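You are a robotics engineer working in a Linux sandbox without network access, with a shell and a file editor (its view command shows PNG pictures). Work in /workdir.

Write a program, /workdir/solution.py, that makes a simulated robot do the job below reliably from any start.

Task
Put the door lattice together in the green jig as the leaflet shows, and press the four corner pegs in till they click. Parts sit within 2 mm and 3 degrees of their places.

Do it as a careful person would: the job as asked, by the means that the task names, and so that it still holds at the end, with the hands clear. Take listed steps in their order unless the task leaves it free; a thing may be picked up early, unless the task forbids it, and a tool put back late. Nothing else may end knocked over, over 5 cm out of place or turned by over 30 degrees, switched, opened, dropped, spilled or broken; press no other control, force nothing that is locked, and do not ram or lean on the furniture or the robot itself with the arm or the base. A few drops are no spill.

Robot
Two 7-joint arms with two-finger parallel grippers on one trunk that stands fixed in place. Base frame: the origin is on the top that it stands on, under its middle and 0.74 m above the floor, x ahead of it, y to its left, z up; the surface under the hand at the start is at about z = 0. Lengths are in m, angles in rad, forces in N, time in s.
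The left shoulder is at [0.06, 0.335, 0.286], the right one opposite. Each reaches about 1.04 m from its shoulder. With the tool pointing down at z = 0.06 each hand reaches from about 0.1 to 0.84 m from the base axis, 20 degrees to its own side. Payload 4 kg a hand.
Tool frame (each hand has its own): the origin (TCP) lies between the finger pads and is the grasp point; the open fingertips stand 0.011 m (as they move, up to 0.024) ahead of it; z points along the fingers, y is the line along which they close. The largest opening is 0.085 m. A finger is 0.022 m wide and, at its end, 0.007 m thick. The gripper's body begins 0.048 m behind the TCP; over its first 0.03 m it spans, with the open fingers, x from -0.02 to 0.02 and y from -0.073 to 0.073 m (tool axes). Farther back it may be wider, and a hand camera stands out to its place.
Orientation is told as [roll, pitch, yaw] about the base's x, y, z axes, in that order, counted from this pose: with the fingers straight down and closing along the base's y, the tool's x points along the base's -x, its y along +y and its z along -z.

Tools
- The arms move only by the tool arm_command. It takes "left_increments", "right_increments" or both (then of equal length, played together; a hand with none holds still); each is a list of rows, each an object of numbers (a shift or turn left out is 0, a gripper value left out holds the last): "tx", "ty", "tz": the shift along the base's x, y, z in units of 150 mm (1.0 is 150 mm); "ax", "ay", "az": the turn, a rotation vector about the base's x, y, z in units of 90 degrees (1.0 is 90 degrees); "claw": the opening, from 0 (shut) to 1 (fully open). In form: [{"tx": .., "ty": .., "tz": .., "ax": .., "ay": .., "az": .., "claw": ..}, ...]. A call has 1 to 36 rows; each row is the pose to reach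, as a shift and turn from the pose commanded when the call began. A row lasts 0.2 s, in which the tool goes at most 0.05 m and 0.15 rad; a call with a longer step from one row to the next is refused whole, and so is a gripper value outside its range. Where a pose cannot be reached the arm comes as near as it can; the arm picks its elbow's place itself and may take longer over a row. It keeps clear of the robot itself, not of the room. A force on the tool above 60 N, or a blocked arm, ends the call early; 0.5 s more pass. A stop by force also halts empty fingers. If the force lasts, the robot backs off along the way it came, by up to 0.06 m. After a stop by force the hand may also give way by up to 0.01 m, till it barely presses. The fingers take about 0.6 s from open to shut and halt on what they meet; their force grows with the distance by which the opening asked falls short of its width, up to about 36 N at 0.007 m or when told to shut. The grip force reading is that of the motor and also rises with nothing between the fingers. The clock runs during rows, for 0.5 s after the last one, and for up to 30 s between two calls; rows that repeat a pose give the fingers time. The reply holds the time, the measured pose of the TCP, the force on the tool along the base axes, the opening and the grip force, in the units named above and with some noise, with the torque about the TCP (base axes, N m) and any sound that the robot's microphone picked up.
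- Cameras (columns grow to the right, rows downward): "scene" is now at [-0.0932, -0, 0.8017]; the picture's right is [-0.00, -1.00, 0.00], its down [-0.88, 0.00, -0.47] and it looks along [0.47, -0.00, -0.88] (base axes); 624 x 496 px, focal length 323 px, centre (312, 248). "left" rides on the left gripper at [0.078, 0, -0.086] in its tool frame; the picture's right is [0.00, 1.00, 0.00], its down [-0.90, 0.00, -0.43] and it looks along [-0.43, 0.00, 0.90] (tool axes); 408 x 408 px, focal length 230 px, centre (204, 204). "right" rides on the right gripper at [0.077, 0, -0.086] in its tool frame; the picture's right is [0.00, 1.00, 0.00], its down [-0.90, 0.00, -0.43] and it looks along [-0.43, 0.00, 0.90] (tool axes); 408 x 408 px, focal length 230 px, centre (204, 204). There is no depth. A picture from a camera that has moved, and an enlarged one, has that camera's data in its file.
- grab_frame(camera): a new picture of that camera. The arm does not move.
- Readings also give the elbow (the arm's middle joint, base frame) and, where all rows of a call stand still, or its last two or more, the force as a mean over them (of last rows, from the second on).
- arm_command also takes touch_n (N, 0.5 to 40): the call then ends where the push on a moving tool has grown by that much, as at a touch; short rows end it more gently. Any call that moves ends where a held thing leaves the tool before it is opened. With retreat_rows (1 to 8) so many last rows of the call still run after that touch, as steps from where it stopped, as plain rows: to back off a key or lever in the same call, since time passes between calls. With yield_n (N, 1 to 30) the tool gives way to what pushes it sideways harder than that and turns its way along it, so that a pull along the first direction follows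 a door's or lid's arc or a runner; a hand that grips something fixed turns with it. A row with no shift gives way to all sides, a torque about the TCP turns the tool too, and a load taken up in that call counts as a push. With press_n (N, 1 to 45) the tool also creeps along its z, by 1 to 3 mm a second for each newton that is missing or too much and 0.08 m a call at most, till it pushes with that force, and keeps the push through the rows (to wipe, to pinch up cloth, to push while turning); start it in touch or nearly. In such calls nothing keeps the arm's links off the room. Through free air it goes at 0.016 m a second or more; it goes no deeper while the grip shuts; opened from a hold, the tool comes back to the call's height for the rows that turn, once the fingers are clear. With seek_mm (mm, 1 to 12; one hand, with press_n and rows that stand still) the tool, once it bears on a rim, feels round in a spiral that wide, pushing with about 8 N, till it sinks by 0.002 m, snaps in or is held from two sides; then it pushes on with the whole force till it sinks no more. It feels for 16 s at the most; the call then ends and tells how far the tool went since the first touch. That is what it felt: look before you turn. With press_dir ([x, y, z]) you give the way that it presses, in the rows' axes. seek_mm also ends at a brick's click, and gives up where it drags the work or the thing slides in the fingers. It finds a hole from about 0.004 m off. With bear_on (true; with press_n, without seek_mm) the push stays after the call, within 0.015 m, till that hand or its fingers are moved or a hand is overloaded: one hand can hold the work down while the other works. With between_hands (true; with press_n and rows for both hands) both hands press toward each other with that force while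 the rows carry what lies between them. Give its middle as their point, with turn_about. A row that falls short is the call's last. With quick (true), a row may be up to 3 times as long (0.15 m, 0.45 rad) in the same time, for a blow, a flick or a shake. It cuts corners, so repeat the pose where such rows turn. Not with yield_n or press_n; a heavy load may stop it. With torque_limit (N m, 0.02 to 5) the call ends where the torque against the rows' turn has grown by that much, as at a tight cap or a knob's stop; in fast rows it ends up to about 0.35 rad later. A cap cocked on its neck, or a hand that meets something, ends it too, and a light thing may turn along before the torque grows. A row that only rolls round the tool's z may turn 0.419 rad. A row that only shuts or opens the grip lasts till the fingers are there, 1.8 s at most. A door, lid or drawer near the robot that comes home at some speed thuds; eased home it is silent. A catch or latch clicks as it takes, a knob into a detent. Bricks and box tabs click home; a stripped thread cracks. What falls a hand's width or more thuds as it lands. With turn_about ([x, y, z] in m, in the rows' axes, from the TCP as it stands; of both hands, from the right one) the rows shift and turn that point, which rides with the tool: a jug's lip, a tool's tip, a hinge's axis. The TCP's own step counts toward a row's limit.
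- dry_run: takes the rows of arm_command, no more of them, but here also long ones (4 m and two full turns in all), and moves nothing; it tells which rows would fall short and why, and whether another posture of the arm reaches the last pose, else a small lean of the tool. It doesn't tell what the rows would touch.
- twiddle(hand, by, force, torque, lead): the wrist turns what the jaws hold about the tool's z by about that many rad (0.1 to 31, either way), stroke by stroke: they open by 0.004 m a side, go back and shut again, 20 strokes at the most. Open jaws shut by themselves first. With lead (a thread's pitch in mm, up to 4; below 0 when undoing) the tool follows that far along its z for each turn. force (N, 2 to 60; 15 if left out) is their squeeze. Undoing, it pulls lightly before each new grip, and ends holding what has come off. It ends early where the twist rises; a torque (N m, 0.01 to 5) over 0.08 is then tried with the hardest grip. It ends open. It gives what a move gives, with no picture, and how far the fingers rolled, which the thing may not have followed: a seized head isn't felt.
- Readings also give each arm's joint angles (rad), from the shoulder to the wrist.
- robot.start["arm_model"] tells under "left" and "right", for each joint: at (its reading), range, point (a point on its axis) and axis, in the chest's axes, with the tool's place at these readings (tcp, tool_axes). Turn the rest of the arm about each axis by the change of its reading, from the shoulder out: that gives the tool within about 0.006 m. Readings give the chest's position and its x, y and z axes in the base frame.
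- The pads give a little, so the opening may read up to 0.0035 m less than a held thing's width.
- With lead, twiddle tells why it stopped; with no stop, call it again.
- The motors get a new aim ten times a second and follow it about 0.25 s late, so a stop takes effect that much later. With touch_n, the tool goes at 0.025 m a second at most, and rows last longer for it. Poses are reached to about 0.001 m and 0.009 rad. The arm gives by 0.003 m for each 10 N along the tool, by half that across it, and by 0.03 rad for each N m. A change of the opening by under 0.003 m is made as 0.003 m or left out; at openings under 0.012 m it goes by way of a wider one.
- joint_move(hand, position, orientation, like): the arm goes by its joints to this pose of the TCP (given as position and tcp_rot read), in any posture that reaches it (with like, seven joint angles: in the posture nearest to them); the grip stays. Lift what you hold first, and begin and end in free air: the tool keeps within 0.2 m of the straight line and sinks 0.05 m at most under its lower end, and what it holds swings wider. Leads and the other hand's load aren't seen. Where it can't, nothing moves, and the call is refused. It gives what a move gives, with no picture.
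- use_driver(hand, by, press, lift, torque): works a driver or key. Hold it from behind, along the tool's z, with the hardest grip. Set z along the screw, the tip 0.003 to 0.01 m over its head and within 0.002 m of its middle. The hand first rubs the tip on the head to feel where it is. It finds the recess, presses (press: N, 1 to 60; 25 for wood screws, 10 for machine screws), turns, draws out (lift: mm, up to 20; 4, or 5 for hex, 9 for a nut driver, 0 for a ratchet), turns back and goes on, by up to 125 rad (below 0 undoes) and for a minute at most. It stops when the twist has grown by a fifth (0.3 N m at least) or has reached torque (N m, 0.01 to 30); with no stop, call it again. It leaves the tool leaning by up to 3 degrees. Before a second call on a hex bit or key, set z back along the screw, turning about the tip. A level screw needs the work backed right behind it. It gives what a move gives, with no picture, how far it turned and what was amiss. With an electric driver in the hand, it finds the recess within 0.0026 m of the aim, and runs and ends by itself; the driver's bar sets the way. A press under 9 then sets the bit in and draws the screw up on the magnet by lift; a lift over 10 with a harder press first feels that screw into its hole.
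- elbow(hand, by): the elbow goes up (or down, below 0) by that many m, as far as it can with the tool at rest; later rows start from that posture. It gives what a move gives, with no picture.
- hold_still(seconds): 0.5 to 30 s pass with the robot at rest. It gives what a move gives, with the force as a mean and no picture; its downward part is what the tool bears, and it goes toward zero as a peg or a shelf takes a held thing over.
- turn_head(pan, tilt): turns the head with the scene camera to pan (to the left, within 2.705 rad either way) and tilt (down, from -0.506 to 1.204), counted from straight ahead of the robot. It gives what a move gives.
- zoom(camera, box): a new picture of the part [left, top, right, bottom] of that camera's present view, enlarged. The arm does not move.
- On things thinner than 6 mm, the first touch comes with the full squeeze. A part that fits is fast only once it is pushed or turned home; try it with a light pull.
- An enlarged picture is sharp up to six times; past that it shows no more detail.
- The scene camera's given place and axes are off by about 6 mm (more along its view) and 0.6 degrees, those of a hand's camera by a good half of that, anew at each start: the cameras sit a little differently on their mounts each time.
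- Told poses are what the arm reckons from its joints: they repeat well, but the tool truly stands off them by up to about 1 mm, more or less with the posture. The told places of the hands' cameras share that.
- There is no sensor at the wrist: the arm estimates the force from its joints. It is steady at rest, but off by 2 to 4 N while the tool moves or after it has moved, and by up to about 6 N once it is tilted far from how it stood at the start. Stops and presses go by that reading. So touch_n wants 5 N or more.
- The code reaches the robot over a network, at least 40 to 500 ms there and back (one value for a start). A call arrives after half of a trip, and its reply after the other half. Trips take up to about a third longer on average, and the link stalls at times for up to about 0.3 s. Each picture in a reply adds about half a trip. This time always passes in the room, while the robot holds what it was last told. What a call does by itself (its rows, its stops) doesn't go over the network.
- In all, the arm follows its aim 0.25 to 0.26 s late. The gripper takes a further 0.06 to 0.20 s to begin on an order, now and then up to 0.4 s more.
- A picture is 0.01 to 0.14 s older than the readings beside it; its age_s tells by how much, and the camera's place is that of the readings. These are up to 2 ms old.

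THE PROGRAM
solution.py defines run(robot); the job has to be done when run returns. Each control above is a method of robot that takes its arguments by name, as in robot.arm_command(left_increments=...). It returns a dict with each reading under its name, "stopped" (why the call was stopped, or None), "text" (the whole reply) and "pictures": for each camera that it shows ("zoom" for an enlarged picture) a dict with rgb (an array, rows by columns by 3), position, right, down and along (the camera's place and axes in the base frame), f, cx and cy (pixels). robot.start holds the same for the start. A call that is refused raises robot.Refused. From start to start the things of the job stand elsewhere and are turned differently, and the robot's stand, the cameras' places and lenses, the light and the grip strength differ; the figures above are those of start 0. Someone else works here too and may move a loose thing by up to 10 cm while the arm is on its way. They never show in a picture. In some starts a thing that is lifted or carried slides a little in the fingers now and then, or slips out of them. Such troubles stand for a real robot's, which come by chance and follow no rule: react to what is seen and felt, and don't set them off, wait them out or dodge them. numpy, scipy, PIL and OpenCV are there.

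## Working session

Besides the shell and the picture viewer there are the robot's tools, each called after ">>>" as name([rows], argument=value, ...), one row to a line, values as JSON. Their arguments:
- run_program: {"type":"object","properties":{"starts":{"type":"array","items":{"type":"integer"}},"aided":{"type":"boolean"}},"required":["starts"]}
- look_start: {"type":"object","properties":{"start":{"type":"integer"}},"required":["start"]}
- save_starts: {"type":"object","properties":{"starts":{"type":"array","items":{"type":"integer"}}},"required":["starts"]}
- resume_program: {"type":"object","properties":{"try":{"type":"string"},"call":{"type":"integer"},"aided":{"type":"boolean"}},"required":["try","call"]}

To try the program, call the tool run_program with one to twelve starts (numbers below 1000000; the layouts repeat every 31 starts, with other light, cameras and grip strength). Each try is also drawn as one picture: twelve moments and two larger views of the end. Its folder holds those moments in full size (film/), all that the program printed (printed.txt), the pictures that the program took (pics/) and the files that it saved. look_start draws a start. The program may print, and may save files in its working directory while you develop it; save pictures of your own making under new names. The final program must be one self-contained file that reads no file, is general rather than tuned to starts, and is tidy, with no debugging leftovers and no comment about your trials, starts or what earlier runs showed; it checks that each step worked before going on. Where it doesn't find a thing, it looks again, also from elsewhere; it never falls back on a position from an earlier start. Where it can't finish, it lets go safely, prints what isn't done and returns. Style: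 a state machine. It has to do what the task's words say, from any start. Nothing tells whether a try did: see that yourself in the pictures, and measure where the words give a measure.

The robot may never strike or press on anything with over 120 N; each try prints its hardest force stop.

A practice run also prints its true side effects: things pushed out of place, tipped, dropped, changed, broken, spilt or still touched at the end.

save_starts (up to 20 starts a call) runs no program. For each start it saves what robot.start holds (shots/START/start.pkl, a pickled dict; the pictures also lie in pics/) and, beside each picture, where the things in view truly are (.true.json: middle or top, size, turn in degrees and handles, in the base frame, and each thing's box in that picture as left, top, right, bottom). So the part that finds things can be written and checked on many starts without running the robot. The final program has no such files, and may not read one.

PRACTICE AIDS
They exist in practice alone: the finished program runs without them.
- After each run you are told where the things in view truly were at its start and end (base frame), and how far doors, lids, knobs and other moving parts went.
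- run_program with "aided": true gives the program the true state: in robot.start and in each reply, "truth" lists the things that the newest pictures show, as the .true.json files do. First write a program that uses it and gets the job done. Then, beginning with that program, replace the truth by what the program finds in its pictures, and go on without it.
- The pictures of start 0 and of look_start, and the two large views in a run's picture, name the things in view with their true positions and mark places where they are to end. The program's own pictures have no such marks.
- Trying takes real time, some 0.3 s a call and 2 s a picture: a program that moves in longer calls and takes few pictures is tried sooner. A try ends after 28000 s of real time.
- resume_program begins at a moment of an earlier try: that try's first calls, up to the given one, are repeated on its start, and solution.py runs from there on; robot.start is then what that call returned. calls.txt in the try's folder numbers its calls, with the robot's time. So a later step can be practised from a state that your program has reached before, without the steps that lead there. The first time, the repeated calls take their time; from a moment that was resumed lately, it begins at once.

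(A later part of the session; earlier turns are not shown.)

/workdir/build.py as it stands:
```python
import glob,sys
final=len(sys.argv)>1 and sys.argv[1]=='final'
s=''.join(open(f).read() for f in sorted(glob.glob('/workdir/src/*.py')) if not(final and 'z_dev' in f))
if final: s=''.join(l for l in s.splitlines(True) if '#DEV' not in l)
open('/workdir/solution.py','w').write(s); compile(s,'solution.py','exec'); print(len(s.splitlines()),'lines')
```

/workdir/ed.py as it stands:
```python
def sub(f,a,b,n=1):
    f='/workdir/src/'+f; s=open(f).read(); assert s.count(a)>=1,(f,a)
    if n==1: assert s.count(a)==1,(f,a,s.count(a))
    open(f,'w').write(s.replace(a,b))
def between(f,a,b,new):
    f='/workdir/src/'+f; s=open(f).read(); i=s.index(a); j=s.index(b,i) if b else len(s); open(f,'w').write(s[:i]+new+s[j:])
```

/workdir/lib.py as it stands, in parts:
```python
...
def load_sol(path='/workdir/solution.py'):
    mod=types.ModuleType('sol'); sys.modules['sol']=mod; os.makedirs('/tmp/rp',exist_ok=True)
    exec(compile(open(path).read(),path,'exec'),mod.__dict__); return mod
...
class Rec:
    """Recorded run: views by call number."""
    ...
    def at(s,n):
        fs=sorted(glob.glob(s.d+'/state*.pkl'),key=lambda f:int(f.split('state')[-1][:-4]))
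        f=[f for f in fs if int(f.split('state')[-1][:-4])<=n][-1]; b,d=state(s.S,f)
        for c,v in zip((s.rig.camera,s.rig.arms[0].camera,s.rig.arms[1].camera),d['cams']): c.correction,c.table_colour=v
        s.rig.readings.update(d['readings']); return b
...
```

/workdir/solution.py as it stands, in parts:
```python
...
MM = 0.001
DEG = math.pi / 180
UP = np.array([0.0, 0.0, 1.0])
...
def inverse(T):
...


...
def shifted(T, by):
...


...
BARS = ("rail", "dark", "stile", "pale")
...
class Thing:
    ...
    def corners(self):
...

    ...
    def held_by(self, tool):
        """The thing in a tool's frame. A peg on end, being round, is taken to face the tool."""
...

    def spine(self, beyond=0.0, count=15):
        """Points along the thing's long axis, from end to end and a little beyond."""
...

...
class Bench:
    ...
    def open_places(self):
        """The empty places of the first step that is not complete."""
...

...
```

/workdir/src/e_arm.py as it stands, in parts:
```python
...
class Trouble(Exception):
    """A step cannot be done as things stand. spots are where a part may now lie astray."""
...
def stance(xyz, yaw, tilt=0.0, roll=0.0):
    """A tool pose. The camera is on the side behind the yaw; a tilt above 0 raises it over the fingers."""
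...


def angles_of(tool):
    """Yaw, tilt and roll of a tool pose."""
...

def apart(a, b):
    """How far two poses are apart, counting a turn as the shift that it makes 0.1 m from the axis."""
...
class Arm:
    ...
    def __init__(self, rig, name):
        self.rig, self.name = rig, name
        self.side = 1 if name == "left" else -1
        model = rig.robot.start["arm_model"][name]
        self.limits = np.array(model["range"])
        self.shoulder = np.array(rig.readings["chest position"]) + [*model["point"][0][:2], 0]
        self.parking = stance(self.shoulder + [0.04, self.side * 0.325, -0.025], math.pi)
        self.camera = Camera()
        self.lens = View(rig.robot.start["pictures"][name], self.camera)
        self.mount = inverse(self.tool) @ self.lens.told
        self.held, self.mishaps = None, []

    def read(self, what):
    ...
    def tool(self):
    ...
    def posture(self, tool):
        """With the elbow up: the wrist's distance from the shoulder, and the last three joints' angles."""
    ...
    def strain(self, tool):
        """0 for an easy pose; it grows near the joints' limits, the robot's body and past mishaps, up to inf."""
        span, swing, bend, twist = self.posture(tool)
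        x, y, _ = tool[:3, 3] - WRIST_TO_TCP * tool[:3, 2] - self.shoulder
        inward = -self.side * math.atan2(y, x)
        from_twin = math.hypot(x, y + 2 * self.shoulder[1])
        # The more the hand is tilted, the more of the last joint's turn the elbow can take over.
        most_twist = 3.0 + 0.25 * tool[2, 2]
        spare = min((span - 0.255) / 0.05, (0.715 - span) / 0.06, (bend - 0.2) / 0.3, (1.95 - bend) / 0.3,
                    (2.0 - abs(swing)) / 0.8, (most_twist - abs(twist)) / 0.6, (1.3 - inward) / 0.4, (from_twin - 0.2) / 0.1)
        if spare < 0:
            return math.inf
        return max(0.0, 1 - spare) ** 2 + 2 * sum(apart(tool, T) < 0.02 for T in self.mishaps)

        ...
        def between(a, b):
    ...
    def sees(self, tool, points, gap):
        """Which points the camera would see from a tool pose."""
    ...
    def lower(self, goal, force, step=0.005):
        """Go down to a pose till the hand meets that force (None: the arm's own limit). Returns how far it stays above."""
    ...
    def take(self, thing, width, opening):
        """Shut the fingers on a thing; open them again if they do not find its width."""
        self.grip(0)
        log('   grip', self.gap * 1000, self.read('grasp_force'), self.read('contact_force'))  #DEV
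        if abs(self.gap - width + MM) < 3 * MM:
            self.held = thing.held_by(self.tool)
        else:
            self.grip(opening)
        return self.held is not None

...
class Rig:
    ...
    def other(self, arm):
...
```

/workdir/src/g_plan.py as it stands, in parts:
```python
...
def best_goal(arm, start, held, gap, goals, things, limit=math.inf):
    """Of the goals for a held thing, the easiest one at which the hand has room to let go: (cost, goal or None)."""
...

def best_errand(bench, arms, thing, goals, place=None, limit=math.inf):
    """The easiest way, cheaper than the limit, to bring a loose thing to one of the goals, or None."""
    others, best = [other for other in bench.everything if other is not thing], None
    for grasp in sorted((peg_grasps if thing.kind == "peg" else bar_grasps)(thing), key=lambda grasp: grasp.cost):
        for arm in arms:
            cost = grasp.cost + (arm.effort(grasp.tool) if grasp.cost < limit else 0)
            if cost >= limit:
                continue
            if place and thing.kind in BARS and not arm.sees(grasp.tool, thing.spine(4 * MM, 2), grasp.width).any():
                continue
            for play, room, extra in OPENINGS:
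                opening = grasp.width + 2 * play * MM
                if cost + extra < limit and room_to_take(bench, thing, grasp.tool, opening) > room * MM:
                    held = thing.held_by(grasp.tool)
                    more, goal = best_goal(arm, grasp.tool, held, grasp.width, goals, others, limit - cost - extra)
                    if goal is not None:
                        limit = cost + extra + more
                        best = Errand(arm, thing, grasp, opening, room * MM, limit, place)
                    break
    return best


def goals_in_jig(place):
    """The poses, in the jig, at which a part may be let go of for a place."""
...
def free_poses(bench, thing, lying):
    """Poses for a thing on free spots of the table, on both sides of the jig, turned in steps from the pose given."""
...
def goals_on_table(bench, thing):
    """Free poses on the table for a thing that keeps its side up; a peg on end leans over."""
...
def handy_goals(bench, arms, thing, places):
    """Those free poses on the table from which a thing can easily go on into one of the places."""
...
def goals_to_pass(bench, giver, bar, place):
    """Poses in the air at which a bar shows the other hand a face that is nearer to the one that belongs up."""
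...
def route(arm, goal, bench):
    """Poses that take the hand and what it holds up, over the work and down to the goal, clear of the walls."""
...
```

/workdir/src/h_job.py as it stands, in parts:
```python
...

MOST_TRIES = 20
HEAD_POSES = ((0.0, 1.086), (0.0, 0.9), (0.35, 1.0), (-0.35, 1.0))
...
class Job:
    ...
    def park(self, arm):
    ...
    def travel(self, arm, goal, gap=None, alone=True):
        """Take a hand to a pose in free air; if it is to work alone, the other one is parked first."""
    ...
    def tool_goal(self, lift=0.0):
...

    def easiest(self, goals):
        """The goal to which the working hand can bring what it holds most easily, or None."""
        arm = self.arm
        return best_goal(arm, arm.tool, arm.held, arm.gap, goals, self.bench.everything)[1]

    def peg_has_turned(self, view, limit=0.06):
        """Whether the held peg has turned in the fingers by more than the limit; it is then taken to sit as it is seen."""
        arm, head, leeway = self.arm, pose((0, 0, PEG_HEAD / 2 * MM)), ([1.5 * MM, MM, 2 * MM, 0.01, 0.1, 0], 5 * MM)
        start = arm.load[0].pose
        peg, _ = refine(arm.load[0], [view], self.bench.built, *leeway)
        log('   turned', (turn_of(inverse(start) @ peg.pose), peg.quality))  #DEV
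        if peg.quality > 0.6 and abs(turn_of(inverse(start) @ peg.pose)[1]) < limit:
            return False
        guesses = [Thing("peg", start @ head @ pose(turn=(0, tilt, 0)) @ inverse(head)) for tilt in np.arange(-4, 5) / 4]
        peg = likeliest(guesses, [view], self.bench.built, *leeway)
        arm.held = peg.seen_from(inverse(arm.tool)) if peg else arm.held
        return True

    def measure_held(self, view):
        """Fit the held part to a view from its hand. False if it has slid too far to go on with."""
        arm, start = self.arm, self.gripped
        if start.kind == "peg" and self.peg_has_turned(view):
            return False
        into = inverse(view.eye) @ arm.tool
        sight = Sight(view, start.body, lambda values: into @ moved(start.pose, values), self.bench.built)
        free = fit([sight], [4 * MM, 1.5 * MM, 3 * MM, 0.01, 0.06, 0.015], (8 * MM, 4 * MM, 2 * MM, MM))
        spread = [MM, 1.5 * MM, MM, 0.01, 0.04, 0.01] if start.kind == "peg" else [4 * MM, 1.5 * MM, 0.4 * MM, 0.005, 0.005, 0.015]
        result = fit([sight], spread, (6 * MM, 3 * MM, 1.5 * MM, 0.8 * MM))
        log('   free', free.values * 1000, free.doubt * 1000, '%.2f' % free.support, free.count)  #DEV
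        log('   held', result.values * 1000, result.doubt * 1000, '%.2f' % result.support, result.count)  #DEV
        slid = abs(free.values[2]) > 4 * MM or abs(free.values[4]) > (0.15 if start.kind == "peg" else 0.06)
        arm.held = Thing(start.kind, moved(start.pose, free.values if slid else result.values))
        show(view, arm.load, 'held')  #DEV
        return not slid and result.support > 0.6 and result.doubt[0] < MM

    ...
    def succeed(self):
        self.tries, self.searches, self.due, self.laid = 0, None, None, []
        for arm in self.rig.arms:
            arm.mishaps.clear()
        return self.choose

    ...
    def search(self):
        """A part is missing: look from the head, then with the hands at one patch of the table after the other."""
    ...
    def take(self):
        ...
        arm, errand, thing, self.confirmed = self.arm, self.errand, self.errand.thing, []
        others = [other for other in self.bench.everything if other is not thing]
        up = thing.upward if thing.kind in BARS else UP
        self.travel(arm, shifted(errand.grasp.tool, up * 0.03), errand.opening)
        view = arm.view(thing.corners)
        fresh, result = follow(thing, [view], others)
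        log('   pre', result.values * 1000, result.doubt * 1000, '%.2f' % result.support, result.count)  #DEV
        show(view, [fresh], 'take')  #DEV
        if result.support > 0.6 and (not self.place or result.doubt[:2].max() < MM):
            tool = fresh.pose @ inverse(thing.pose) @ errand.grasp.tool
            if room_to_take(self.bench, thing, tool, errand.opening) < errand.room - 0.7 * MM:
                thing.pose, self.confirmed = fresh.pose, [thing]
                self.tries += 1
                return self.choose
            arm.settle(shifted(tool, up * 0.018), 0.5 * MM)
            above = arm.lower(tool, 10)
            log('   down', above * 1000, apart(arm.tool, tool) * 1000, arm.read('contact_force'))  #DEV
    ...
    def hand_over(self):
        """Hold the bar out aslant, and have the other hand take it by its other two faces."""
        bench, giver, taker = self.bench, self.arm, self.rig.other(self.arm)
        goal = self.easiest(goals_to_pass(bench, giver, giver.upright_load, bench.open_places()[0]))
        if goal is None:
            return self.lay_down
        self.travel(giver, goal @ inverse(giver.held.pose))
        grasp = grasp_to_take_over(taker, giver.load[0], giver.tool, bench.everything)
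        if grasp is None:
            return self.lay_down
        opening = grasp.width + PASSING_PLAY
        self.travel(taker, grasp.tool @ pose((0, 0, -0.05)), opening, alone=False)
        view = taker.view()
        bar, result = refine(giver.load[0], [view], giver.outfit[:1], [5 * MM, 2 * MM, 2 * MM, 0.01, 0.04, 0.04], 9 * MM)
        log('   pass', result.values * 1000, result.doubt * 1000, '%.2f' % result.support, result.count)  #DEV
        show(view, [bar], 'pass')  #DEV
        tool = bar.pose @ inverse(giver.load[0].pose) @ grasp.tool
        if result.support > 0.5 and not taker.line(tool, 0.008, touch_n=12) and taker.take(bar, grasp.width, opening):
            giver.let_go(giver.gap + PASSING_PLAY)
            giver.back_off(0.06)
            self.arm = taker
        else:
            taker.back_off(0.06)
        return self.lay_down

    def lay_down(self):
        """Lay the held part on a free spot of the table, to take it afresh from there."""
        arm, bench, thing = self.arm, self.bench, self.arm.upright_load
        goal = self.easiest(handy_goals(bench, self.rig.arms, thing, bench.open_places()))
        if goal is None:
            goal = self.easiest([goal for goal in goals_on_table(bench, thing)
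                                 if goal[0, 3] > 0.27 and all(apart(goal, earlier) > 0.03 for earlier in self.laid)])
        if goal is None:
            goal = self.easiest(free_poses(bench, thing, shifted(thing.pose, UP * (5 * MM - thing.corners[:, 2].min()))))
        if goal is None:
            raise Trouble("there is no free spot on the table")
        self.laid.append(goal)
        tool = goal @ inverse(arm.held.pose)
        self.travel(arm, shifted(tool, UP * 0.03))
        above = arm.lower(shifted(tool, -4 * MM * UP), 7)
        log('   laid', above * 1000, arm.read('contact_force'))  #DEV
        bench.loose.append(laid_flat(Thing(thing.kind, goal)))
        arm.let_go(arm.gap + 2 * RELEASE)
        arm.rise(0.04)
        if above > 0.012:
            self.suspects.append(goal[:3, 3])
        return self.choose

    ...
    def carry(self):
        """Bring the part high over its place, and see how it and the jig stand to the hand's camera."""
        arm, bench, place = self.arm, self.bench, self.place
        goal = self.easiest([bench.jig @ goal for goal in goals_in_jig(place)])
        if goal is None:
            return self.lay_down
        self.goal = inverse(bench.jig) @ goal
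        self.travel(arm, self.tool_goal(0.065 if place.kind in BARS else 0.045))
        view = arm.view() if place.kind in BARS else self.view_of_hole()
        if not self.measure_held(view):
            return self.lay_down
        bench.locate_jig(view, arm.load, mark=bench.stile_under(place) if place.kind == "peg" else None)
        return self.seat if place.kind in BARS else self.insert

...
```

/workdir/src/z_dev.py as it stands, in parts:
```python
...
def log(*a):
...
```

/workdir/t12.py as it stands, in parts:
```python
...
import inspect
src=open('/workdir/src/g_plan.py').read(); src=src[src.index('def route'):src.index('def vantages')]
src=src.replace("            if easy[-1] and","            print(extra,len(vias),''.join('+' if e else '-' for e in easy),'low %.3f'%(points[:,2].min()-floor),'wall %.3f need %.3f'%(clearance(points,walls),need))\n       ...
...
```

View /workdir/runs/016_start13/film.png

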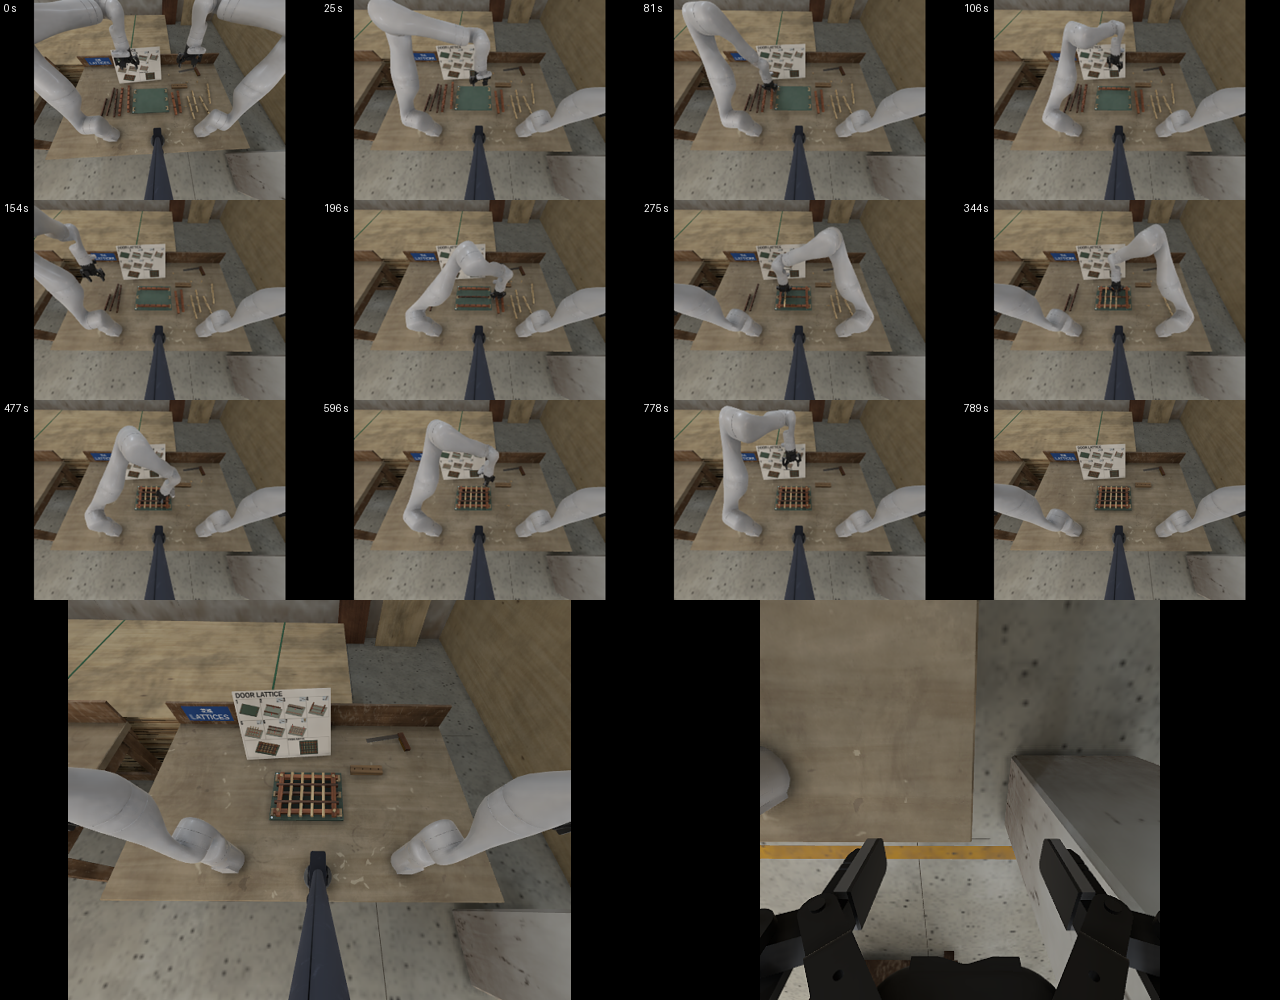

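```bash
cd /workdir && awk '/STATE choose t 5[0-9][0-9] tries 0/{c++} {a[NR]=$0} /STATE carry t 921/{e=NR} END{for(i=e-175;i<=e+75;i++) print a[i]}' runs/016_start9/log.txt | grep -vE "^   (pic|saved|jig|free|travel|elbow|call)" | cut -c1-200
```

```text
STATE carry t 713 tries 6
   held [-1.01 -0.68 -0.08  0.06  1.32  4.53] [1.21 0.07 0.38 4.98 4.32 1.73] 1.00 79
STATE lay_down t 718 tries 6
   laid 3.9821611981463687 [-1.4, -0.2, 0.3]
STATE choose t 732 tries 6
   errand left darkD(340,320,9 q1.00) carry [ 0. 44. 21.] cost 1.00 open 24 [-180.  -15.    0.] [47.14  0.   10.82]
STATE approach t 732 tries 6
   seen darkD(342,320,9 q0.93)
STATE choose t 734 tries 7
   errand left darkD(342,320,9 q0.93) carry [ 0. 44. 21.] cost 1.00 open 24 [-179.91  -15.      0.  ] [47.14  0.   10.82]
STATE take t 734 tries 7
   pre [-1.05  0.41 -0.    0.    0.    0.68] [0.86 0.08 0.   0.   0.   1.37] 0.99 89
   down -0.4502350359782206 1.0926531618352286 [-2.2, 0.4, 0.4]
   grip 12.0 26.0 [-1.9, 0.5, 0.5]
STATE carry t 744 tries 7
   held [-1.02 -0.06 -0.06 -0.    1.03  0.56] [1.22 0.07 0.38 4.98 4.31 1.77] 1.00 77
STATE lay_down t 748 tries 7
   laid 3.7787613652888843 [-1.9, -0.2, 0.3]
STATE choose t 762 tries 7
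   errand left darkD(340,320,9 q1.00) carry [ 0. 44. 21.] cost 1.00 open 24 [180. -15.   0.] [47.14  0.   10.82]
STATE approach t 762 tries 7
   seen darkD(343,320,9 q0.95)
STATE choose t 765 tries 8
   errand left darkD(343,320,9 q0.95) carry [ 0. 44. 21.] cost 1.00 open 24 [-179.92  -15.      0.  ] [47.14  0.   10.82]
STATE take t 765 tries 8
   pre [-1.37  0.71 -0.    0.    0.   -1.79] [0.98 0.08 0.   0.   0.   1.46] 0.99 89
   down -0.4502352876579324 0.9832007568313693 [-2.8, 0.1, -0.3]
   grip 12.0 25.5 [-2.9, 0.2, -0.3]
STATE carry t 774 tries 8
   held [-0.58  0.27 -0.06  0.06  1.17  1.76] [1.21 0.07 0.38 4.97 4.33 1.75] 1.00 79
STATE lay_down t 778 tries 8
   laid 4.260119760087874 [-1.2, -0.5, -0.4]
STATE choose t 792 tries 8
   errand left darkD(340,320,9 q1.00) carry [ 0. 44. 21.] cost 1.00 open 24 [180. -15.   0.] [47.14  0.   10.82]
STATE approach t 792 tries 8
   seen darkD(341,320,9 q1.00)
STATE choose t 795 tries 9
   errand left darkD(341,320,9 q1.00) carry [ 0. 44. 21.] cost 1.00 open 24 [179.91 -15.     0.  ] [47.14  0.   10.82]
STATE take t 795 tries 9
   pre [-0.84  0.61 -0.   -0.    0.    0.33] [0.96 0.08 0.   0.   0.   1.53] 1.00 87
   down 0.14976509045813713 0.5627812775949037 [-2.2, -0.2, 0.5]
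   grip 12.0 26.0 [-2.7, -0.2, 0.5]
STATE carry t 803 tries 9
   held [-0.8  -0.1  -0.09  0.01  1.5   0.67] [1.22 0.07 0.38 4.98 4.39 1.8 ] 1.00 75
STATE lay_down t 808 tries 9
   laid 3.8311168552781183 [-2.0, 0.1, 0.7]
STATE choose t 822 tries 9
   errand left darkD(340,320,9 q1.00) carry [ 0. 44. 21.] cost 1.00 open 24 [180. -15.   0.] [47.14 -0.   10.82]
STATE approach t 822 tries 9
   seen darkD(342,320,9 q0.94)
STATE choose t 825 tries 10
   errand left darkD(342,320,9 q0.94) carry [ 0. 44. 21.] cost 1.00 open 24 [179.94 -15.     0.  ] [47.14 -0.   10.82]
STATE take t 825 tries 10
   pre [-0.99  0.52 -0.   -0.    0.   -0.38] [0.91 0.08 0.   0.   0.   1.48] 1.00 89
   down 0.04976507681426351 0.9566051700184454 [-3.1, 0.2, 1.1]
   grip 12.0 26.5 [-2.9, 0.3, 1.3]
STATE carry t 834 tries 10
   held [-1.48 -0.41 -0.11  0.03  1.1   3.28] [1.21 0.07 0.38 4.97 4.32 1.78] 1.00 78
STATE lay_down t 839 tries 10
   laid 4.139977277852865 [-1.6, 1.4, 2.3]
STATE choose t 852 tries 10
   errand left darkD(340,420,9 q1.00) carry [ 0. 44. 21.] cost 1.01 open 24 [135. -15.  -0.] [47.14  0.   10.82]
STATE approach t 852 tries 10
   seen darkD(342,419,9 q0.96)
STATE choose t 854 tries 11
   errand left darkD(342,419,9 q0.96) carry [ 0. 44. 21.] cost 1.01 open 24 [135.14 -15.     0.  ] [47.14  0.   10.82]
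STATE take t 854 tries 11
   pre [ 1.42 -0.38  0.    0.   -0.    1.47] [0.94 0.08 0.   0.   0.   1.59] 0.97 89
   down 0.34976366568238715 0.5355761181472329 [-1.2, -0.2, 0.1]
   grip 12.0 25.8 [-0.8, -0.8, 0.2]
STATE carry t 863 tries 11
   held [-0.2  -1.13 -0.09 -0.24  1.69 -3.71] [1.22 0.07 0.38 4.98 4.42 1.81] 1.00 74
STATE lay_down t 866 tries 11
   laid 3.765756183237708 [-2.2, -0.9, 1.0]
STATE choose t 880 tries 11
   errand left darkD(340,320,9 q1.00) carry [ 0. 44. 21.] cost 1.00 open 24 [180. -15.   0.] [47.14  0.   10.82]
STATE approach t 880 tries 11
   seen darkD(342,320,9 q1.00)
STATE choose t 883 tries 12
   errand left darkD(342,320,9 q1.00) carry [ 0. 44. 21.] cost 1.00 open 24 [-179.86  -15.      0.  ] [47.14 -0.   10.82]
STATE take t 883 tries 12
   pre [-0.61  0.5  -0.    0.    0.   -0.96] [0.91 0.08 0.   0.   0.   1.51] 1.00 87
   down -0.050235302184245545 0.693509842227634 [-1.4, -0.6, 0.6]
   grip 12.0 25.8 [-1.5, -0.6, 0.6]
STATE carry t 892 tries 12
   held [-0.7  -0.45 -0.09 -0.18  1.9  -3.64] [1.21 0.07 0.38 4.97 4.33 1.78] 0.99 77
STATE lay_down t 896 tries 12
   laid 4.1900059317037 [-3.1, -0.7, 1.2]
STATE choose t 910 tries 12
   errand left darkD(340,320,9 q1.00) carry [ 0. 44. 21.] cost 1.00 open 24 [-180.  -15.   -0.] [47.14  0.   10.82]
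STATE approach t 910 tries 12
   seen darkD(341,320,9 q0.96)
STATE choose t 912 tries 13
   errand left darkD(341,320,9 q0.96) carry [ 0. 44. 21.] cost 1.00 open 24 [-179.78  -15.      0.  ] [47.14  0.   10.82]
STATE take t 912 tries 13
   pre [-1.04  0.38 -0.   -0.    0.   -0.82] [0.92 0.08 0.   0.   0.   1.45] 1.00 89
   down -0.25023504625041465 1.0515724430430886 [-1.2, -0.6, 0.4]
   grip 12.0 25.8 [-1.5, -0.3, 0.3]
STATE carry t 921 tries 13
TROUBLE a long lattice bar slipped out of the fingers
STATE recover t 924 tries 14
STATE comb t 924 tries 14
   rod red 2389 2068
   likeliest darkD(332,234,39 q0.91) 0.38 darkD(332,234,39 q0.83) 0.43 darkD(331,233,40 q0.76) 0.47 darkU(332,234,39 q0.81) 0.48
   rod red 0 0.0
   rod pale 0 0.0
   astray [318.89 186.67  75.39] 4 darkD(332,234,39 q0.91)
STATE choose t 935 tries 14
   errand left darkD(332,234,39 q0.91) carry [ 0. 44. 21.] cost 1.04 open 24 [147.85 -12.92   3.66] [ 1.27  0.   24.77]
STATE take t 935 tries 14
   pre [ 0.43  0.1   0.   -0.   -0.    0.55] [1.2 0.1 0.  0.  0.  1.4] 0.97 88
TROUBLE a long lattice bar does not lie as it seemed to
STATE recover t 942 tries 15
STATE comb t 942 tries 15
   rod red 2568 2152
   likeliest darkD(332,234,39 q0.87) 0.41 darkD(331,232,40 q0.78) 0.47 darkU(332,234,38 q0.76) 0.50 darkU(332,233,39 q0.67) 0.54
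   rod red 0 0.0
   rod pale 0 0.0
   astray [331.62 233.68  39.22] 4 darkD(332,234,39 q0.87)
STATE choose t 954 tries 15
   errand left darkD(332,234,39 q0.87) carry [ 0. 44. 21.] cost 1.16 open 24 [148.47  -3.01   3.83] [-45.59   0.    35.66]
STATE take t 954 tries 15
   pre [ 0.15 -0.02  0.   -0.   -0.   -0.82] [0.16 0.1  0.   0.   0.   0.92] 0.94 112
   down 0.6984854567397975 1.0192244331939218 [-1.4, -0.4, 0.6]
   grip 12.0 26.7 [-0.8, -0.2, 2.3]
STATE carry t 968 tries 15
   held [-0.27  0.45  0.02  0.19 -0.21 -4.52] [0.13 0.16 0.37 4.8  4.66 1.72] 0.99 70
STATE seat t 972 tries 15
   held [-0.49  0.88  0.03  0.11 -0.01 -6.32] [0.14 0.19 0.38 4.81 4.72 1.91] 0.99 71
   seat 0.22866052250466573 [-0.09  0.14  0.23] [-3.5, 1.7, 9.6] [0.02, -0.14, -0.06]
STATE check t 980 tries 15
   measure dark [ 0. 44. 21.] [-0.22  0.15  0.3  -0.22 -0.13  0.32] [0.33 0.1  0.29 2.93 3.99 1.18] 0.88 177
STATE choose t 987 tries 0
   errand right pegS(448,-355,7 q0.79) carry [118.  88.  30.] cost 0.20 open 26 [157.36 -22.5    0.  ] [-5.08  0.   24.46]
STATE approach t 987 tries 0
```

```bash
cd /workdir && cat > t31.py <<'E'
import glob,re,collections,numpy as np
D=collections.defaultdict(list)
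for d in sorted(glob.glob('runs/01[2-9]_*')):
    try: L=open(d+'/log.txt').read().split('\n')
    except: continue
    e='';st=''
    for l in L:
        if l.startswith('STATE'): st=l.split()[1]
        if l.startswith('   errand'): e=l
        if l.startswith('   held') and st=='carry' and 'peg' not in e:
            br=re.findall(r'\[([^\]]*)\]',e); t=round(float(br[-2].split()[1])/5)*5; x=float(br[-1].split()[0])
            D[(re.search(r'errand \w+ (\w+)',e).group(1),t,int(round(x/15)*15))].append(float(re.findall(r'\[([^\]]*)\]',l)[1].split()[0]))
for k in sorted(D): print(k,len(D[k]),'%.2f..%.2f'%(min(D[k]),max(D[k])))
E
python3 t31.py
cat > t32.py <<'E'
from lib import *
S=load_sol(); S.log=lambda *a:None; np.set_printoptions(precision=2,suppress=True,linewidth=200)
r=Rec(S,'runs/016_start33'); b=r.at(419); a=r.rig.arms[1]
def spares(a,tool):
    span, swing, bend, twist = a.posture(tool)
    x, y, _ = tool[:3, 3] - S.WRIST_TO_TCP * tool[:3, 2] - a.shoulder
    inward = -a.side * np.arctan2(y, x); ft=np.hypot(x, y + 2 * a.shoulder[1])
    s=dict(near=(span - 0.255) / 0.05, far=(0.715 - span) / 0.06, b0=(bend - 0.2) / 0.3, b1=(1.95 - bend) / 0.3,swing=(2.0 - abs(swing)) / 0.8, twist=(3+.25*tool[2,2] - abs(twist)) / 0.6, inward=(1.3 - inward) / 0.4, twin=(ft - 0.2) / 0.1)
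    return ' '.join('%s %.2f'%(k,s[k]) for k in sorted(s,key=s.get)[:3])
for yaw in (-90,-80,-70):
  for z in (.052,.097,.15):
    print(yaw,z,spares(a,S.stance((.2652,-.0888,z),yaw*S.DEG,67.6*S.DEG)))
for t in (0,20,40,55): print('tilt',t,spares(a,S.stance((.2652,-.0888,.11),-80*S.DEG,t*S.DEG)))
E
python3 t32.py; sed -n '/saved 425/,$p' runs/016_start33/log.txt | grep -E "errand|STATE carry|travel|insert|TROUBLE" | head -12 | cut -c1-150
```

```text
('darkD', -15, -45) 10 0.13..0.16
('darkD', -15, 45) 20 1.21..2.94
('darkD', -5, -45) 1 0.13..0.13
('darkD', 0, -45) 57 0.13..0.16
('darkU', -25, 0) 2 0.26..0.26
('darkU', -15, -45) 4 0.13..0.14
('darkU', -15, 30) 4 0.11..0.13
('darkU', 0, -45) 22 0.10..0.34
('darkU', 0, -30) 3 0.14..0.14
('paleU', -15, -30) 12 0.13..0.21
('paleU', -15, -15) 71 0.11..0.18
('paleU', -15, 30) 2 1.10..2.08
('paleU', 0, -30) 55 0.11..0.16
('railU', -25, 0) 2 0.28..0.30
('railU', -25, 30) 1 0.15..0.15
('railU', -15, -45) 2 0.10..0.10
('railU', -15, 30) 18 0.08..0.42
('railU', 0, -45) 37 0.08..0.13
('railU', 0, -30) 8 0.09..0.11
('stileU', -15, -15) 3 0.10..0.11
('stileU', -15, 30) 1 0.18..0.18
('stileU', 0, -30) 65 0.06..0.12
-90 0.052 near -0.30 swing 0.44 twist 0.77
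-90 0.097 near -0.67 swing 0.50 twist 0.58
-90 0.15 near -0.88 twist 0.22 swing 0.62
-80 0.052 twist 0.34 near 0.56 swing 0.71
-80 0.097 twist 0.15 near 0.25 swing 0.78
-80 0.15 twist -0.16 near 0.08 swing 0.88
-70 0.052 twist -0.01 swing 0.96 near 1.41
-70 0.097 twist -0.18 swing 1.02 near 1.15
-70 0.15 twist -0.36 near 1.00 swing 1.09
tilt 0 inward 1.08 b0 1.29 near 1.78
tilt 20 near 0.63 b0 0.80 twist 1.33
tilt 40 twist -0.16 near -0.07 swing 0.74
tilt 55 twist -0.28 near -0.11 swing 0.71
   errand right pegS(370,-180,7 q1.00) carry [-118.   88.   30.] cost 1.06 open 26 [135.  -22.5   0. ] [-5.08  0.   24.46]
   travel right [ 336.36 -174.61  179.24] [135.  10.   0.] 8 miss 1.0 None
   errand right pegS(370,-179,7 q0.82) carry [-118.   88.   30.] cost 1.07 open 26 [134.09 -22.5    0.  ] [-5.08 -0.   24.46]
   travel right [ 379.35 -189.42   57.75] [134.09 -22.5    0.  ] 8 miss 0.4 None
STATE carry t 860 tries 4
   travel right [282.18 -71.25  97.34] [-9.47 67.48  0.51] 53 miss 0.5 None
STATE insert t 872 tries 4
   insert 7.482183810436742 [0.36 0.03 0.52] [0.5, -0.7, 5.5]
   travel right [263.7  -68.29 111.29] [-9.  0.  0.] 12 miss 1.1 None
   travel right [262.72 -68.16  86.34] [-9.28  0.    0.  ] 2 miss 0.6 None
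   travel right [  99.9 -655.2  260.7] [180.   0.   0.] 29 miss 0.6 None
   travel left [357.61 233.96 218.05] [-99.22 -10.     0.  ] 18 miss 0.4 None
```

```bash
cd /workdir && cat > e1.py <<'E'
from ed import *
between('h_job.py','    def easiest(','    def peg_has_turned(','''    def bring(self, goals, lift=0.0):
        """Take the held thing to that much above the easiest goal to which a way leads. Returns that goal, or None."""
        arm = self.arm
        self.park(self.rig.other(arm))
        for _ in range(8):
            _, goal = best_goal(arm, arm.tool, arm.held, arm.gap, goals, self.bench.everything)
            if goal is None:
                break
            tool = shifted(goal @ inverse(arm.held.pose), UP * lift)
            if route(arm, tool, self.bench):
                self.travel(arm, tool)
                return goal
            log('   no way', tool[:3, 3] * 1000, angles_of(tool) / DEG)  #DEV
            arm.mishaps.append(shifted(tool, -UP * lift))
            goals = [other for other in goals if other is not goal]
        return None

''')
sub('h_job.py','''        goal = self.easiest(goals_to_pass(bench, giver, giver.upright_load, bench.open_places()[0]))
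        if goal is None:
            return self.lay_down
        self.travel(giver, goal @ inverse(giver.held.pose))
''','''        if self.bring(goals_to_pass(bench, giver, giver.upright_load, bench.open_places()[0])) is None:
            return self.lay_down
''')
between('h_job.py','        goal = self.easiest(handy_goals','        log(\'   laid\'','''        goal = self.bring(handy_goals(bench, self.rig.arms, thing, bench.open_places()), 0.03)
        if goal is None:
            goal = self.bring([goal for goal in goals_on_table(bench, thing)
                               if goal[0, 3] > 0.27 and all(apart(goal, earlier) > 0.03 for earlier in self.laid)], 0.03)
        if goal is None:
            goal = self.bring(free_poses(bench, thing, shifted(thing.pose, UP * (5 * MM - thing.corners[:, 2].min()))), 0.03)
        if goal is None:
            raise Trouble("there is no free spot on the table")
        self.laid.append(goal)
        above = arm.lower(shifted(goal @ inverse(arm.held.pose), -4 * MM * UP), 7)
''')
sub('h_job.py','''        goal = self.easiest([bench.jig @ goal for goal in goals_in_jig(place)])
        if goal is None:
            return self.lay_down
        self.goal = inverse(bench.jig) @ goal
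        self.travel(arm, self.tool_goal(0.065 if place.kind in BARS else 0.045))
''','''        goal = self.bring([bench.jig @ goal for goal in goals_in_jig(place)], 0.065 if place.kind in BARS else 0.045)
        if goal is None:
            return self.lay_down
        self.goal = inverse(bench.jig) @ goal
''')
sub('h_job.py','result.doubt[0] < MM','result.doubt[0] < 1.5 * MM')
sub('h_job.py','result.doubt[:2].max() < MM)','result.doubt[:2].max() < 1.5 * MM)')
sub('h_job.py','MOST_TRIES = 20','MOST_TRIES = 30')
sub('h_job.py','''            arm.mishaps.clear()
''','''            arm.mishaps, arm.holds = [], []
''')
sub('e_arm.py','self.held, self.mishaps = None, []','self.held, self.mishaps, self.holds = None, [], []')
sub('e_arm.py','''            self.held = thing.held_by(self.tool)
        else:''','''            self.held = thing.held_by(self.tool)
            self.holds.append(self.held.middle)
        else:''')
sub('e_arm.py','''        # The more the hand is tilted, the more of the last joint's turn the elbow can take over.
        most_twist = 3.0 + 0.25 * tool[2, 2]
        spare = min((span - 0.255) / 0.05,''','''        # With a tilted hand the elbow swings out: that needs more room, and takes over some of the last joint's turn.
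        least_span, most_twist = 0.305 + 0.05 * tool[2, 2], 3.0 + 0.25 * tool[2, 2]
        spare = min((span - least_span) / 0.05,''')
sub('g_plan.py','''def best_errand(''','''def drawback(arm, bar, grasp):
    """The cost of a hold from which the camera sees the bar's ends badly, or which has been tried in vain."""
    ends = sorted(bar.spine(4 * MM, 2), key=lambda end: end @ grasp.tool[:3, 0])
    far, near = arm.sees(grasp.tool, ends, grasp.width)
    repeats = sum(math.dist(bar.held_by(grasp.tool).middle, earlier) < 0.02 for earlier in arm.holds)
    return (0.0 if near else 0.6 if far else math.inf) + 0.7 * repeats


def best_errand(''')
sub('g_plan.py','''            if cost >= limit:
                continue
            if place and thing.kind in BARS and not arm.sees(grasp.tool, thing.spine(4 * MM, 2), grasp.width).any():
                continue
''','''            if cost < limit and place and thing.kind in BARS:
                cost += drawback(arm, thing, grasp)
''')
E
python3 e1.py && python3 build.py && grep -n "easiest(" solution.py; python3 t24.py; sed -n '/^def best_errand/,/^def goals_in_jig/p' solution.py
```

```text
2268 lines
0.25 0 ['0.9/0.4', 'inf/0.4', '0.4/0.9', '0.5/inf']
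0.25 0.05 ['1.0/0.2', 'inf/0.3', '0.6/0.8', '0.7/inf']
0.25 0.1 ['inf/0.2', 'inf/0.2', '0.7/0.6', '0.9/1.1']
0.25 0.15 ['inf/0.1', 'inf/0.1', '0.9/0.4', '1.2/0.8']
0.3 0 ['0.7/0.6', 'inf/0.4', '0.4/0.7', '0.5/inf']
0.3 0.05 ['0.8/0.4', 'inf/0.2', '0.5/0.6', '0.6/inf']
0.3 0.1 ['0.9/0.3', 'inf/0.2', '0.6/0.4', '0.8/1.0']
0.3 0.15 ['1.0/0.2', 'inf/0.2', '0.7/0.3', '1.1/0.7']
0.35 0 ['0.5/0.6', 'inf/0.4', '0.6/0.5', '0.4/inf']
0.35 0.05 ['0.6/0.4', 'inf/0.2', '0.7/0.4', '0.5/1.0']
0.35 0.1 ['0.7/0.3', 'inf/0.2', '0.7/0.3', '0.7/0.8']
0.35 0.15 ['0.7/0.3', 'inf/0.1', '0.6/0.2', '0.9/0.6']
0.4 0 ['0.4/0.3', '1.0/0.3', '0.4/0.4', '0.3/1.0']
0.4 0.05 ['0.4/0.2', 'inf/0.2', '0.4/0.3', '0.4/0.9']
0.4 0.1 ['0.5/0.2', 'inf/0.1', '0.5/0.2', '0.6/0.7']
0.4 0.15 ['0.5/0.2', 'inf/0.1', '0.4/0.2', '0.8/0.5']
def best_errand(bench, arms, thing, goals, place=None, limit=math.inf):
    """The easiest way, cheaper than the limit, to bring a loose thing to one of the goals, or None."""
    others, best = [other for other in bench.everything if other is not thing], None
    for grasp in sorted((peg_grasps if thing.kind == "peg" else bar_grasps)(thing), key=lambda grasp: grasp.cost):
        for arm in arms:
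            cost = grasp.cost + (arm.effort(grasp.tool) if grasp.cost < limit else 0)
            if cost < limit and place and thing.kind in BARS:
                cost += drawback(arm, thing, grasp)
            for play, room, extra in OPENINGS:
                opening = grasp.width + 2 * play * MM
                if cost + extra < limit and room_to_take(bench, thing, grasp.tool, opening) > room * MM:
                    held = thing.held_by(grasp.tool)
                    more, goal = best_goal(arm, grasp.tool, held, grasp.width, goals, others, limit - cost - extra)
                    if goal is not None:
                        limit = cost + extra + more
                        best = Errand(arm, thing, grasp, opening, room * MM, limit, place)
                    break
    return best


def goals_in_jig(place):
```

```bash
cd /workdir && sed -i 's/^DROP_RATE = .*/DROP_RATE = 0.25/' src/z_dev.py && python3 build.py
```

```text
2268 lines
```

>>> run_program(starts=[62,63,66,68,73,76], aided=true)

```text
start 62: the program ran to its end; ended at 1861 s after 869 calls; force stops 0; side effects: none; picture: runs/017_start62/film.png
truly, at the start (base frame, m): 
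truly, at the end (base frame, m): long frame rail middle [0.262, 0.05, 0.021], turned -90.0 degrees; long frame rail middle [0.438, 0.05, 0.021], turned -90.0 degrees; long lattice bar middle [0.35, 0.05, 0.021], turned 90.0 degrees; long lattice bar middle [0.306, 0.05, 0.021], turned 90.0 degrees; long lattice bar middle [0.394, 0.05, 0.021], turned -90.0 degrees; short frame stile middle [0.35, 0.168, 0.021], turned 0.0 degrees; short frame stile middle [0.35, -0.068, 0.021], turned 0.0 degrees; short lattice bar middle [0.35, 0.074, 0.021], turned 0.0 degrees; short lattice bar middle [0.35, 0.122, 0.021], turned -180.0 degrees; short lattice bar middle [0.35, 0.026, 0.021], turned 0.0 degrees; short lattice bar middle [0.35, -0.022, 0.021], turned 0.0 degrees; corner peg middle [0.438, -0.068, 0.028], turned 143.0 degrees; corner peg middle [0.262, 0.168, 0.027], turned -20.0 degrees; corner peg middle [0.262, -0.068, 0.028], turned -44.0 degrees
Setback: a long frame rail slipped out of the fingers
Setback: a long lattice bar slipped out of the fingers
Setback: a long lattice bar slipped out of the fingers
Setback: a long lattice bar does not go into its place
Setback: a short lattice bar slipped out of the fingers
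Setback: a long lattice bar slipped out of the fingers
Setback: a long lattice bar slipped out of the fingers
Setback: a long lattice bar slipped out of the fingers
Setback: the left hand did not get to its pose (out of reach)
Setback: a long lattice bar slipped out of the fingers
Setback: a corner peg slipped out of the fingers
Setback: a corner peg slipped out of the fingers
Setback: a corner peg slipped out of the fingers
Setback: a corner peg does not lie as it seemed to
Setback: a corner peg does not lie as it seemed to
The lattice is together and its pegs are home.

start 63: the program ran to its end; ended at 980 s after 506 calls; force stops 0; side effects: none; picture: runs/017_start63/film.png
truly, at the start (base frame, m): 
truly, at the end (base frame, m): long frame rail middle [0.438, 0.0, 0.021], turned -90.0 degrees; long frame rail middle [0.262, 0.0, 0.021], turned 90.0 degrees; long lattice bar middle [0.35, 0.0, 0.021], turned -90.0 degrees; long lattice bar middle [0.394, 0.0, 0.021], turned -90.0 degrees; long lattice bar middle [0.306, 0.0, 0.021], turned -90.0 degrees; short frame stile middle [0.35, -0.118, 0.021], turned -180.0 degrees; short frame stile middle [0.35, 0.118, 0.021], turned 0.0 degrees; short lattice bar middle [0.35, -0.024, 0.021], turned 0.0 degrees; short lattice bar middle [0.35, -0.072, 0.021], turned 0.0 degrees; short lattice bar middle [0.35, 0.072, 0.021], turned 0.0 degrees; short lattice bar middle [0.35, 0.024, 0.021], turned 0.0 degrees; corner peg middle [0.438, 0.119, 0.028], turned -59.0 degrees; corner peg middle [0.438, -0.118, 0.029], turned -39.0 degrees; corner peg middle [0.262, 0.118, 0.027], turned -38.0 degrees; corner peg middle [0.262, -0.118, 0.027], turned 6.0 degrees
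Setback: a short lattice bar slipped out of the fingers
Setback: a short lattice bar slipped out of the fingers
The lattice is together and its pegs are home.

start 66: the program ran to its end; ended at 1150 s after 534 calls; force stops 0; side effects: none; picture: runs/017_start66/film.png
truly, at the start (base frame, m): 
truly, at the end (base frame, m): long frame rail middle [0.262, 0.05, 0.021], turned -90.0 degrees; long frame rail middle [0.438, 0.05, 0.021], turned -90.0 degrees; long lattice bar middle [0.35, 0.05, 0.021], turned 90.0 degrees; long lattice bar middle [0.394, 0.05, 0.021], turned -90.0 degrees; long lattice bar middle [0.306, 0.05, 0.021], turned -90.0 degrees; short frame stile middle [0.35, 0.168, 0.021], turned 0.0 degrees; short frame stile middle [0.35, -0.068, 0.021], turned 0.0 degrees; short lattice bar middle [0.35, 0.122, 0.021], turned 0.0 degrees; short lattice bar middle [0.35, 0.074, 0.021], turned 0.0 degrees; short lattice bar middle [0.35, 0.026, 0.021], turned 0.0 degrees; short lattice bar middle [0.35, -0.022, 0.021], turned 180.0 degrees; corner peg middle [0.438, 0.167, 0.028], turned -61.0 degrees; corner peg middle [0.262, 0.169, 0.028], turned -25.0 degrees; corner peg middle [0.438, -0.068, 0.028], turned 76.0 degrees; corner peg middle [0.262, -0.068, 0.028], turned 11.0 degrees
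Setback: a short frame stile slipped out of the fingers
Setback: a corner peg slipped out of the fingers
The lattice is together and its pegs are home.

start 68: the program ran to its end; ended at 1331 s after 601 calls; force stops 0; side effects: none; picture: runs/017_start68/film.png
truly, at the start (base frame, m): 
truly, at the end (base frame, m): long frame rail middle [0.438, 0.05, 0.021], turned -90.0 degrees; long frame rail middle [0.262, 0.05, 0.021], turned -90.0 degrees; long lattice bar middle [0.35, 0.05, 0.021], turned -90.0 degrees; long lattice bar middle [0.306, 0.051, 0.021], turned -90.0 degrees; long lattice bar middle [0.394, 0.05, 0.021], turned -90.0 degrees; short frame stile middle [0.35, -0.068, 0.021], turned 0.0 degrees; short frame stile middle [0.35, 0.168, 0.021], turned 0.0 degrees; short lattice bar middle [0.35, 0.122, 0.021], turned 0.0 degrees; short lattice bar middle [0.35, 0.074, 0.021], turned 0.0 degrees; short lattice bar middle [0.35, -0.022, 0.021], turned 0.0 degrees; short lattice bar middle [0.35, 0.026, 0.021], turned 0.0 degrees; corner peg middle [0.438, -0.068, 0.028], turned 165.0 degrees; corner peg middle [0.262, -0.067, 0.028], turned 35.0 degrees; corner peg middle [0.438, 0.167, 0.028], turned -11.0 degrees; corner peg middle [0.262, 0.169, 0.028], turned -15.0 degrees
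Setback: a long frame rail slipped out of the fingers
Setback: a long frame rail slipped out of the fingers
Setback: the left hand did not get to its pose (out of reach)
Setback: a short frame stile slipped out of the fingers
Setback: a short lattice bar slipped out of the fingers
Setback: a corner peg slipped out of the fingers
Setback: a corner peg slipped out of the fingers
Setback: a corner peg slipped out of the fingers
The lattice is together and its pegs are home.

start 73: the program ran to its end; ended at 1393 s after 643 calls; force stops 0; side effects: none; picture: runs/017_start73/film.png
truly, at the start (base frame, m): 
truly, at the end (base frame, m): long frame rail middle [0.388, 0.05, 0.021], turned -90.0 degrees; long frame rail middle [0.212, 0.05, 0.021], turned -90.0 degrees; long lattice bar middle [0.3, 0.05, 0.021], turned -90.0 degrees; long lattice bar middle [0.256, 0.05, 0.021], turned -90.0 degrees; long lattice bar middle [0.344, 0.051, 0.021], turned -90.0 degrees; short frame stile middle [0.3, 0.168, 0.021], turned 0.0 degrees; short frame stile middle [0.301, -0.068, 0.021], turned 0.0 degrees; short lattice bar middle [0.3, 0.122, 0.021], turned 0.0 degrees; short lattice bar middle [0.3, -0.022, 0.021], turned -180.0 degrees; short lattice bar middle [0.3, 0.074, 0.021], turned 0.0 degrees; short lattice bar middle [0.3, 0.026, 0.021], turned 0.0 degrees; corner peg middle [0.212, 0.168, 0.028], turned -11.0 degrees; corner peg middle [0.389, -0.067, 0.028], turned -28.0 degrees; corner peg middle [0.388, 0.169, 0.028], turned 74.0 degrees; corner peg middle [0.213, -0.068, 0.028], turned -12.0 degrees
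Setback: a long frame rail slipped out of the fingers
Setback: a long frame rail slipped out of the fingers
Setback: a short lattice bar slipped out of the fingers
Setback: a short lattice bar slipped out of the fingers
Setback: a short lattice bar slipped out of the fingers
Setback: a corner peg slipped out of the fingers
The lattice is together and its pegs are home.

start 76: the program ran to its end; ended at 1747 s after 657 calls; force stops 0; side effects: none; picture: runs/017_start76/film.png
truly, at the start (base frame, m): 
truly, at the end (base frame, m): 
Setback: a long frame rail slipped out of the fingers
Setback: a long lattice bar slipped out of the fingers
Setback: a long lattice bar slipped out of the fingers
Setback: a long lattice bar slipped out of the fingers
Setback: a corner peg slipped out of the fingers
Setback: a corner peg slipped out of the fingers
The lattice is together and its pegs are home.
```

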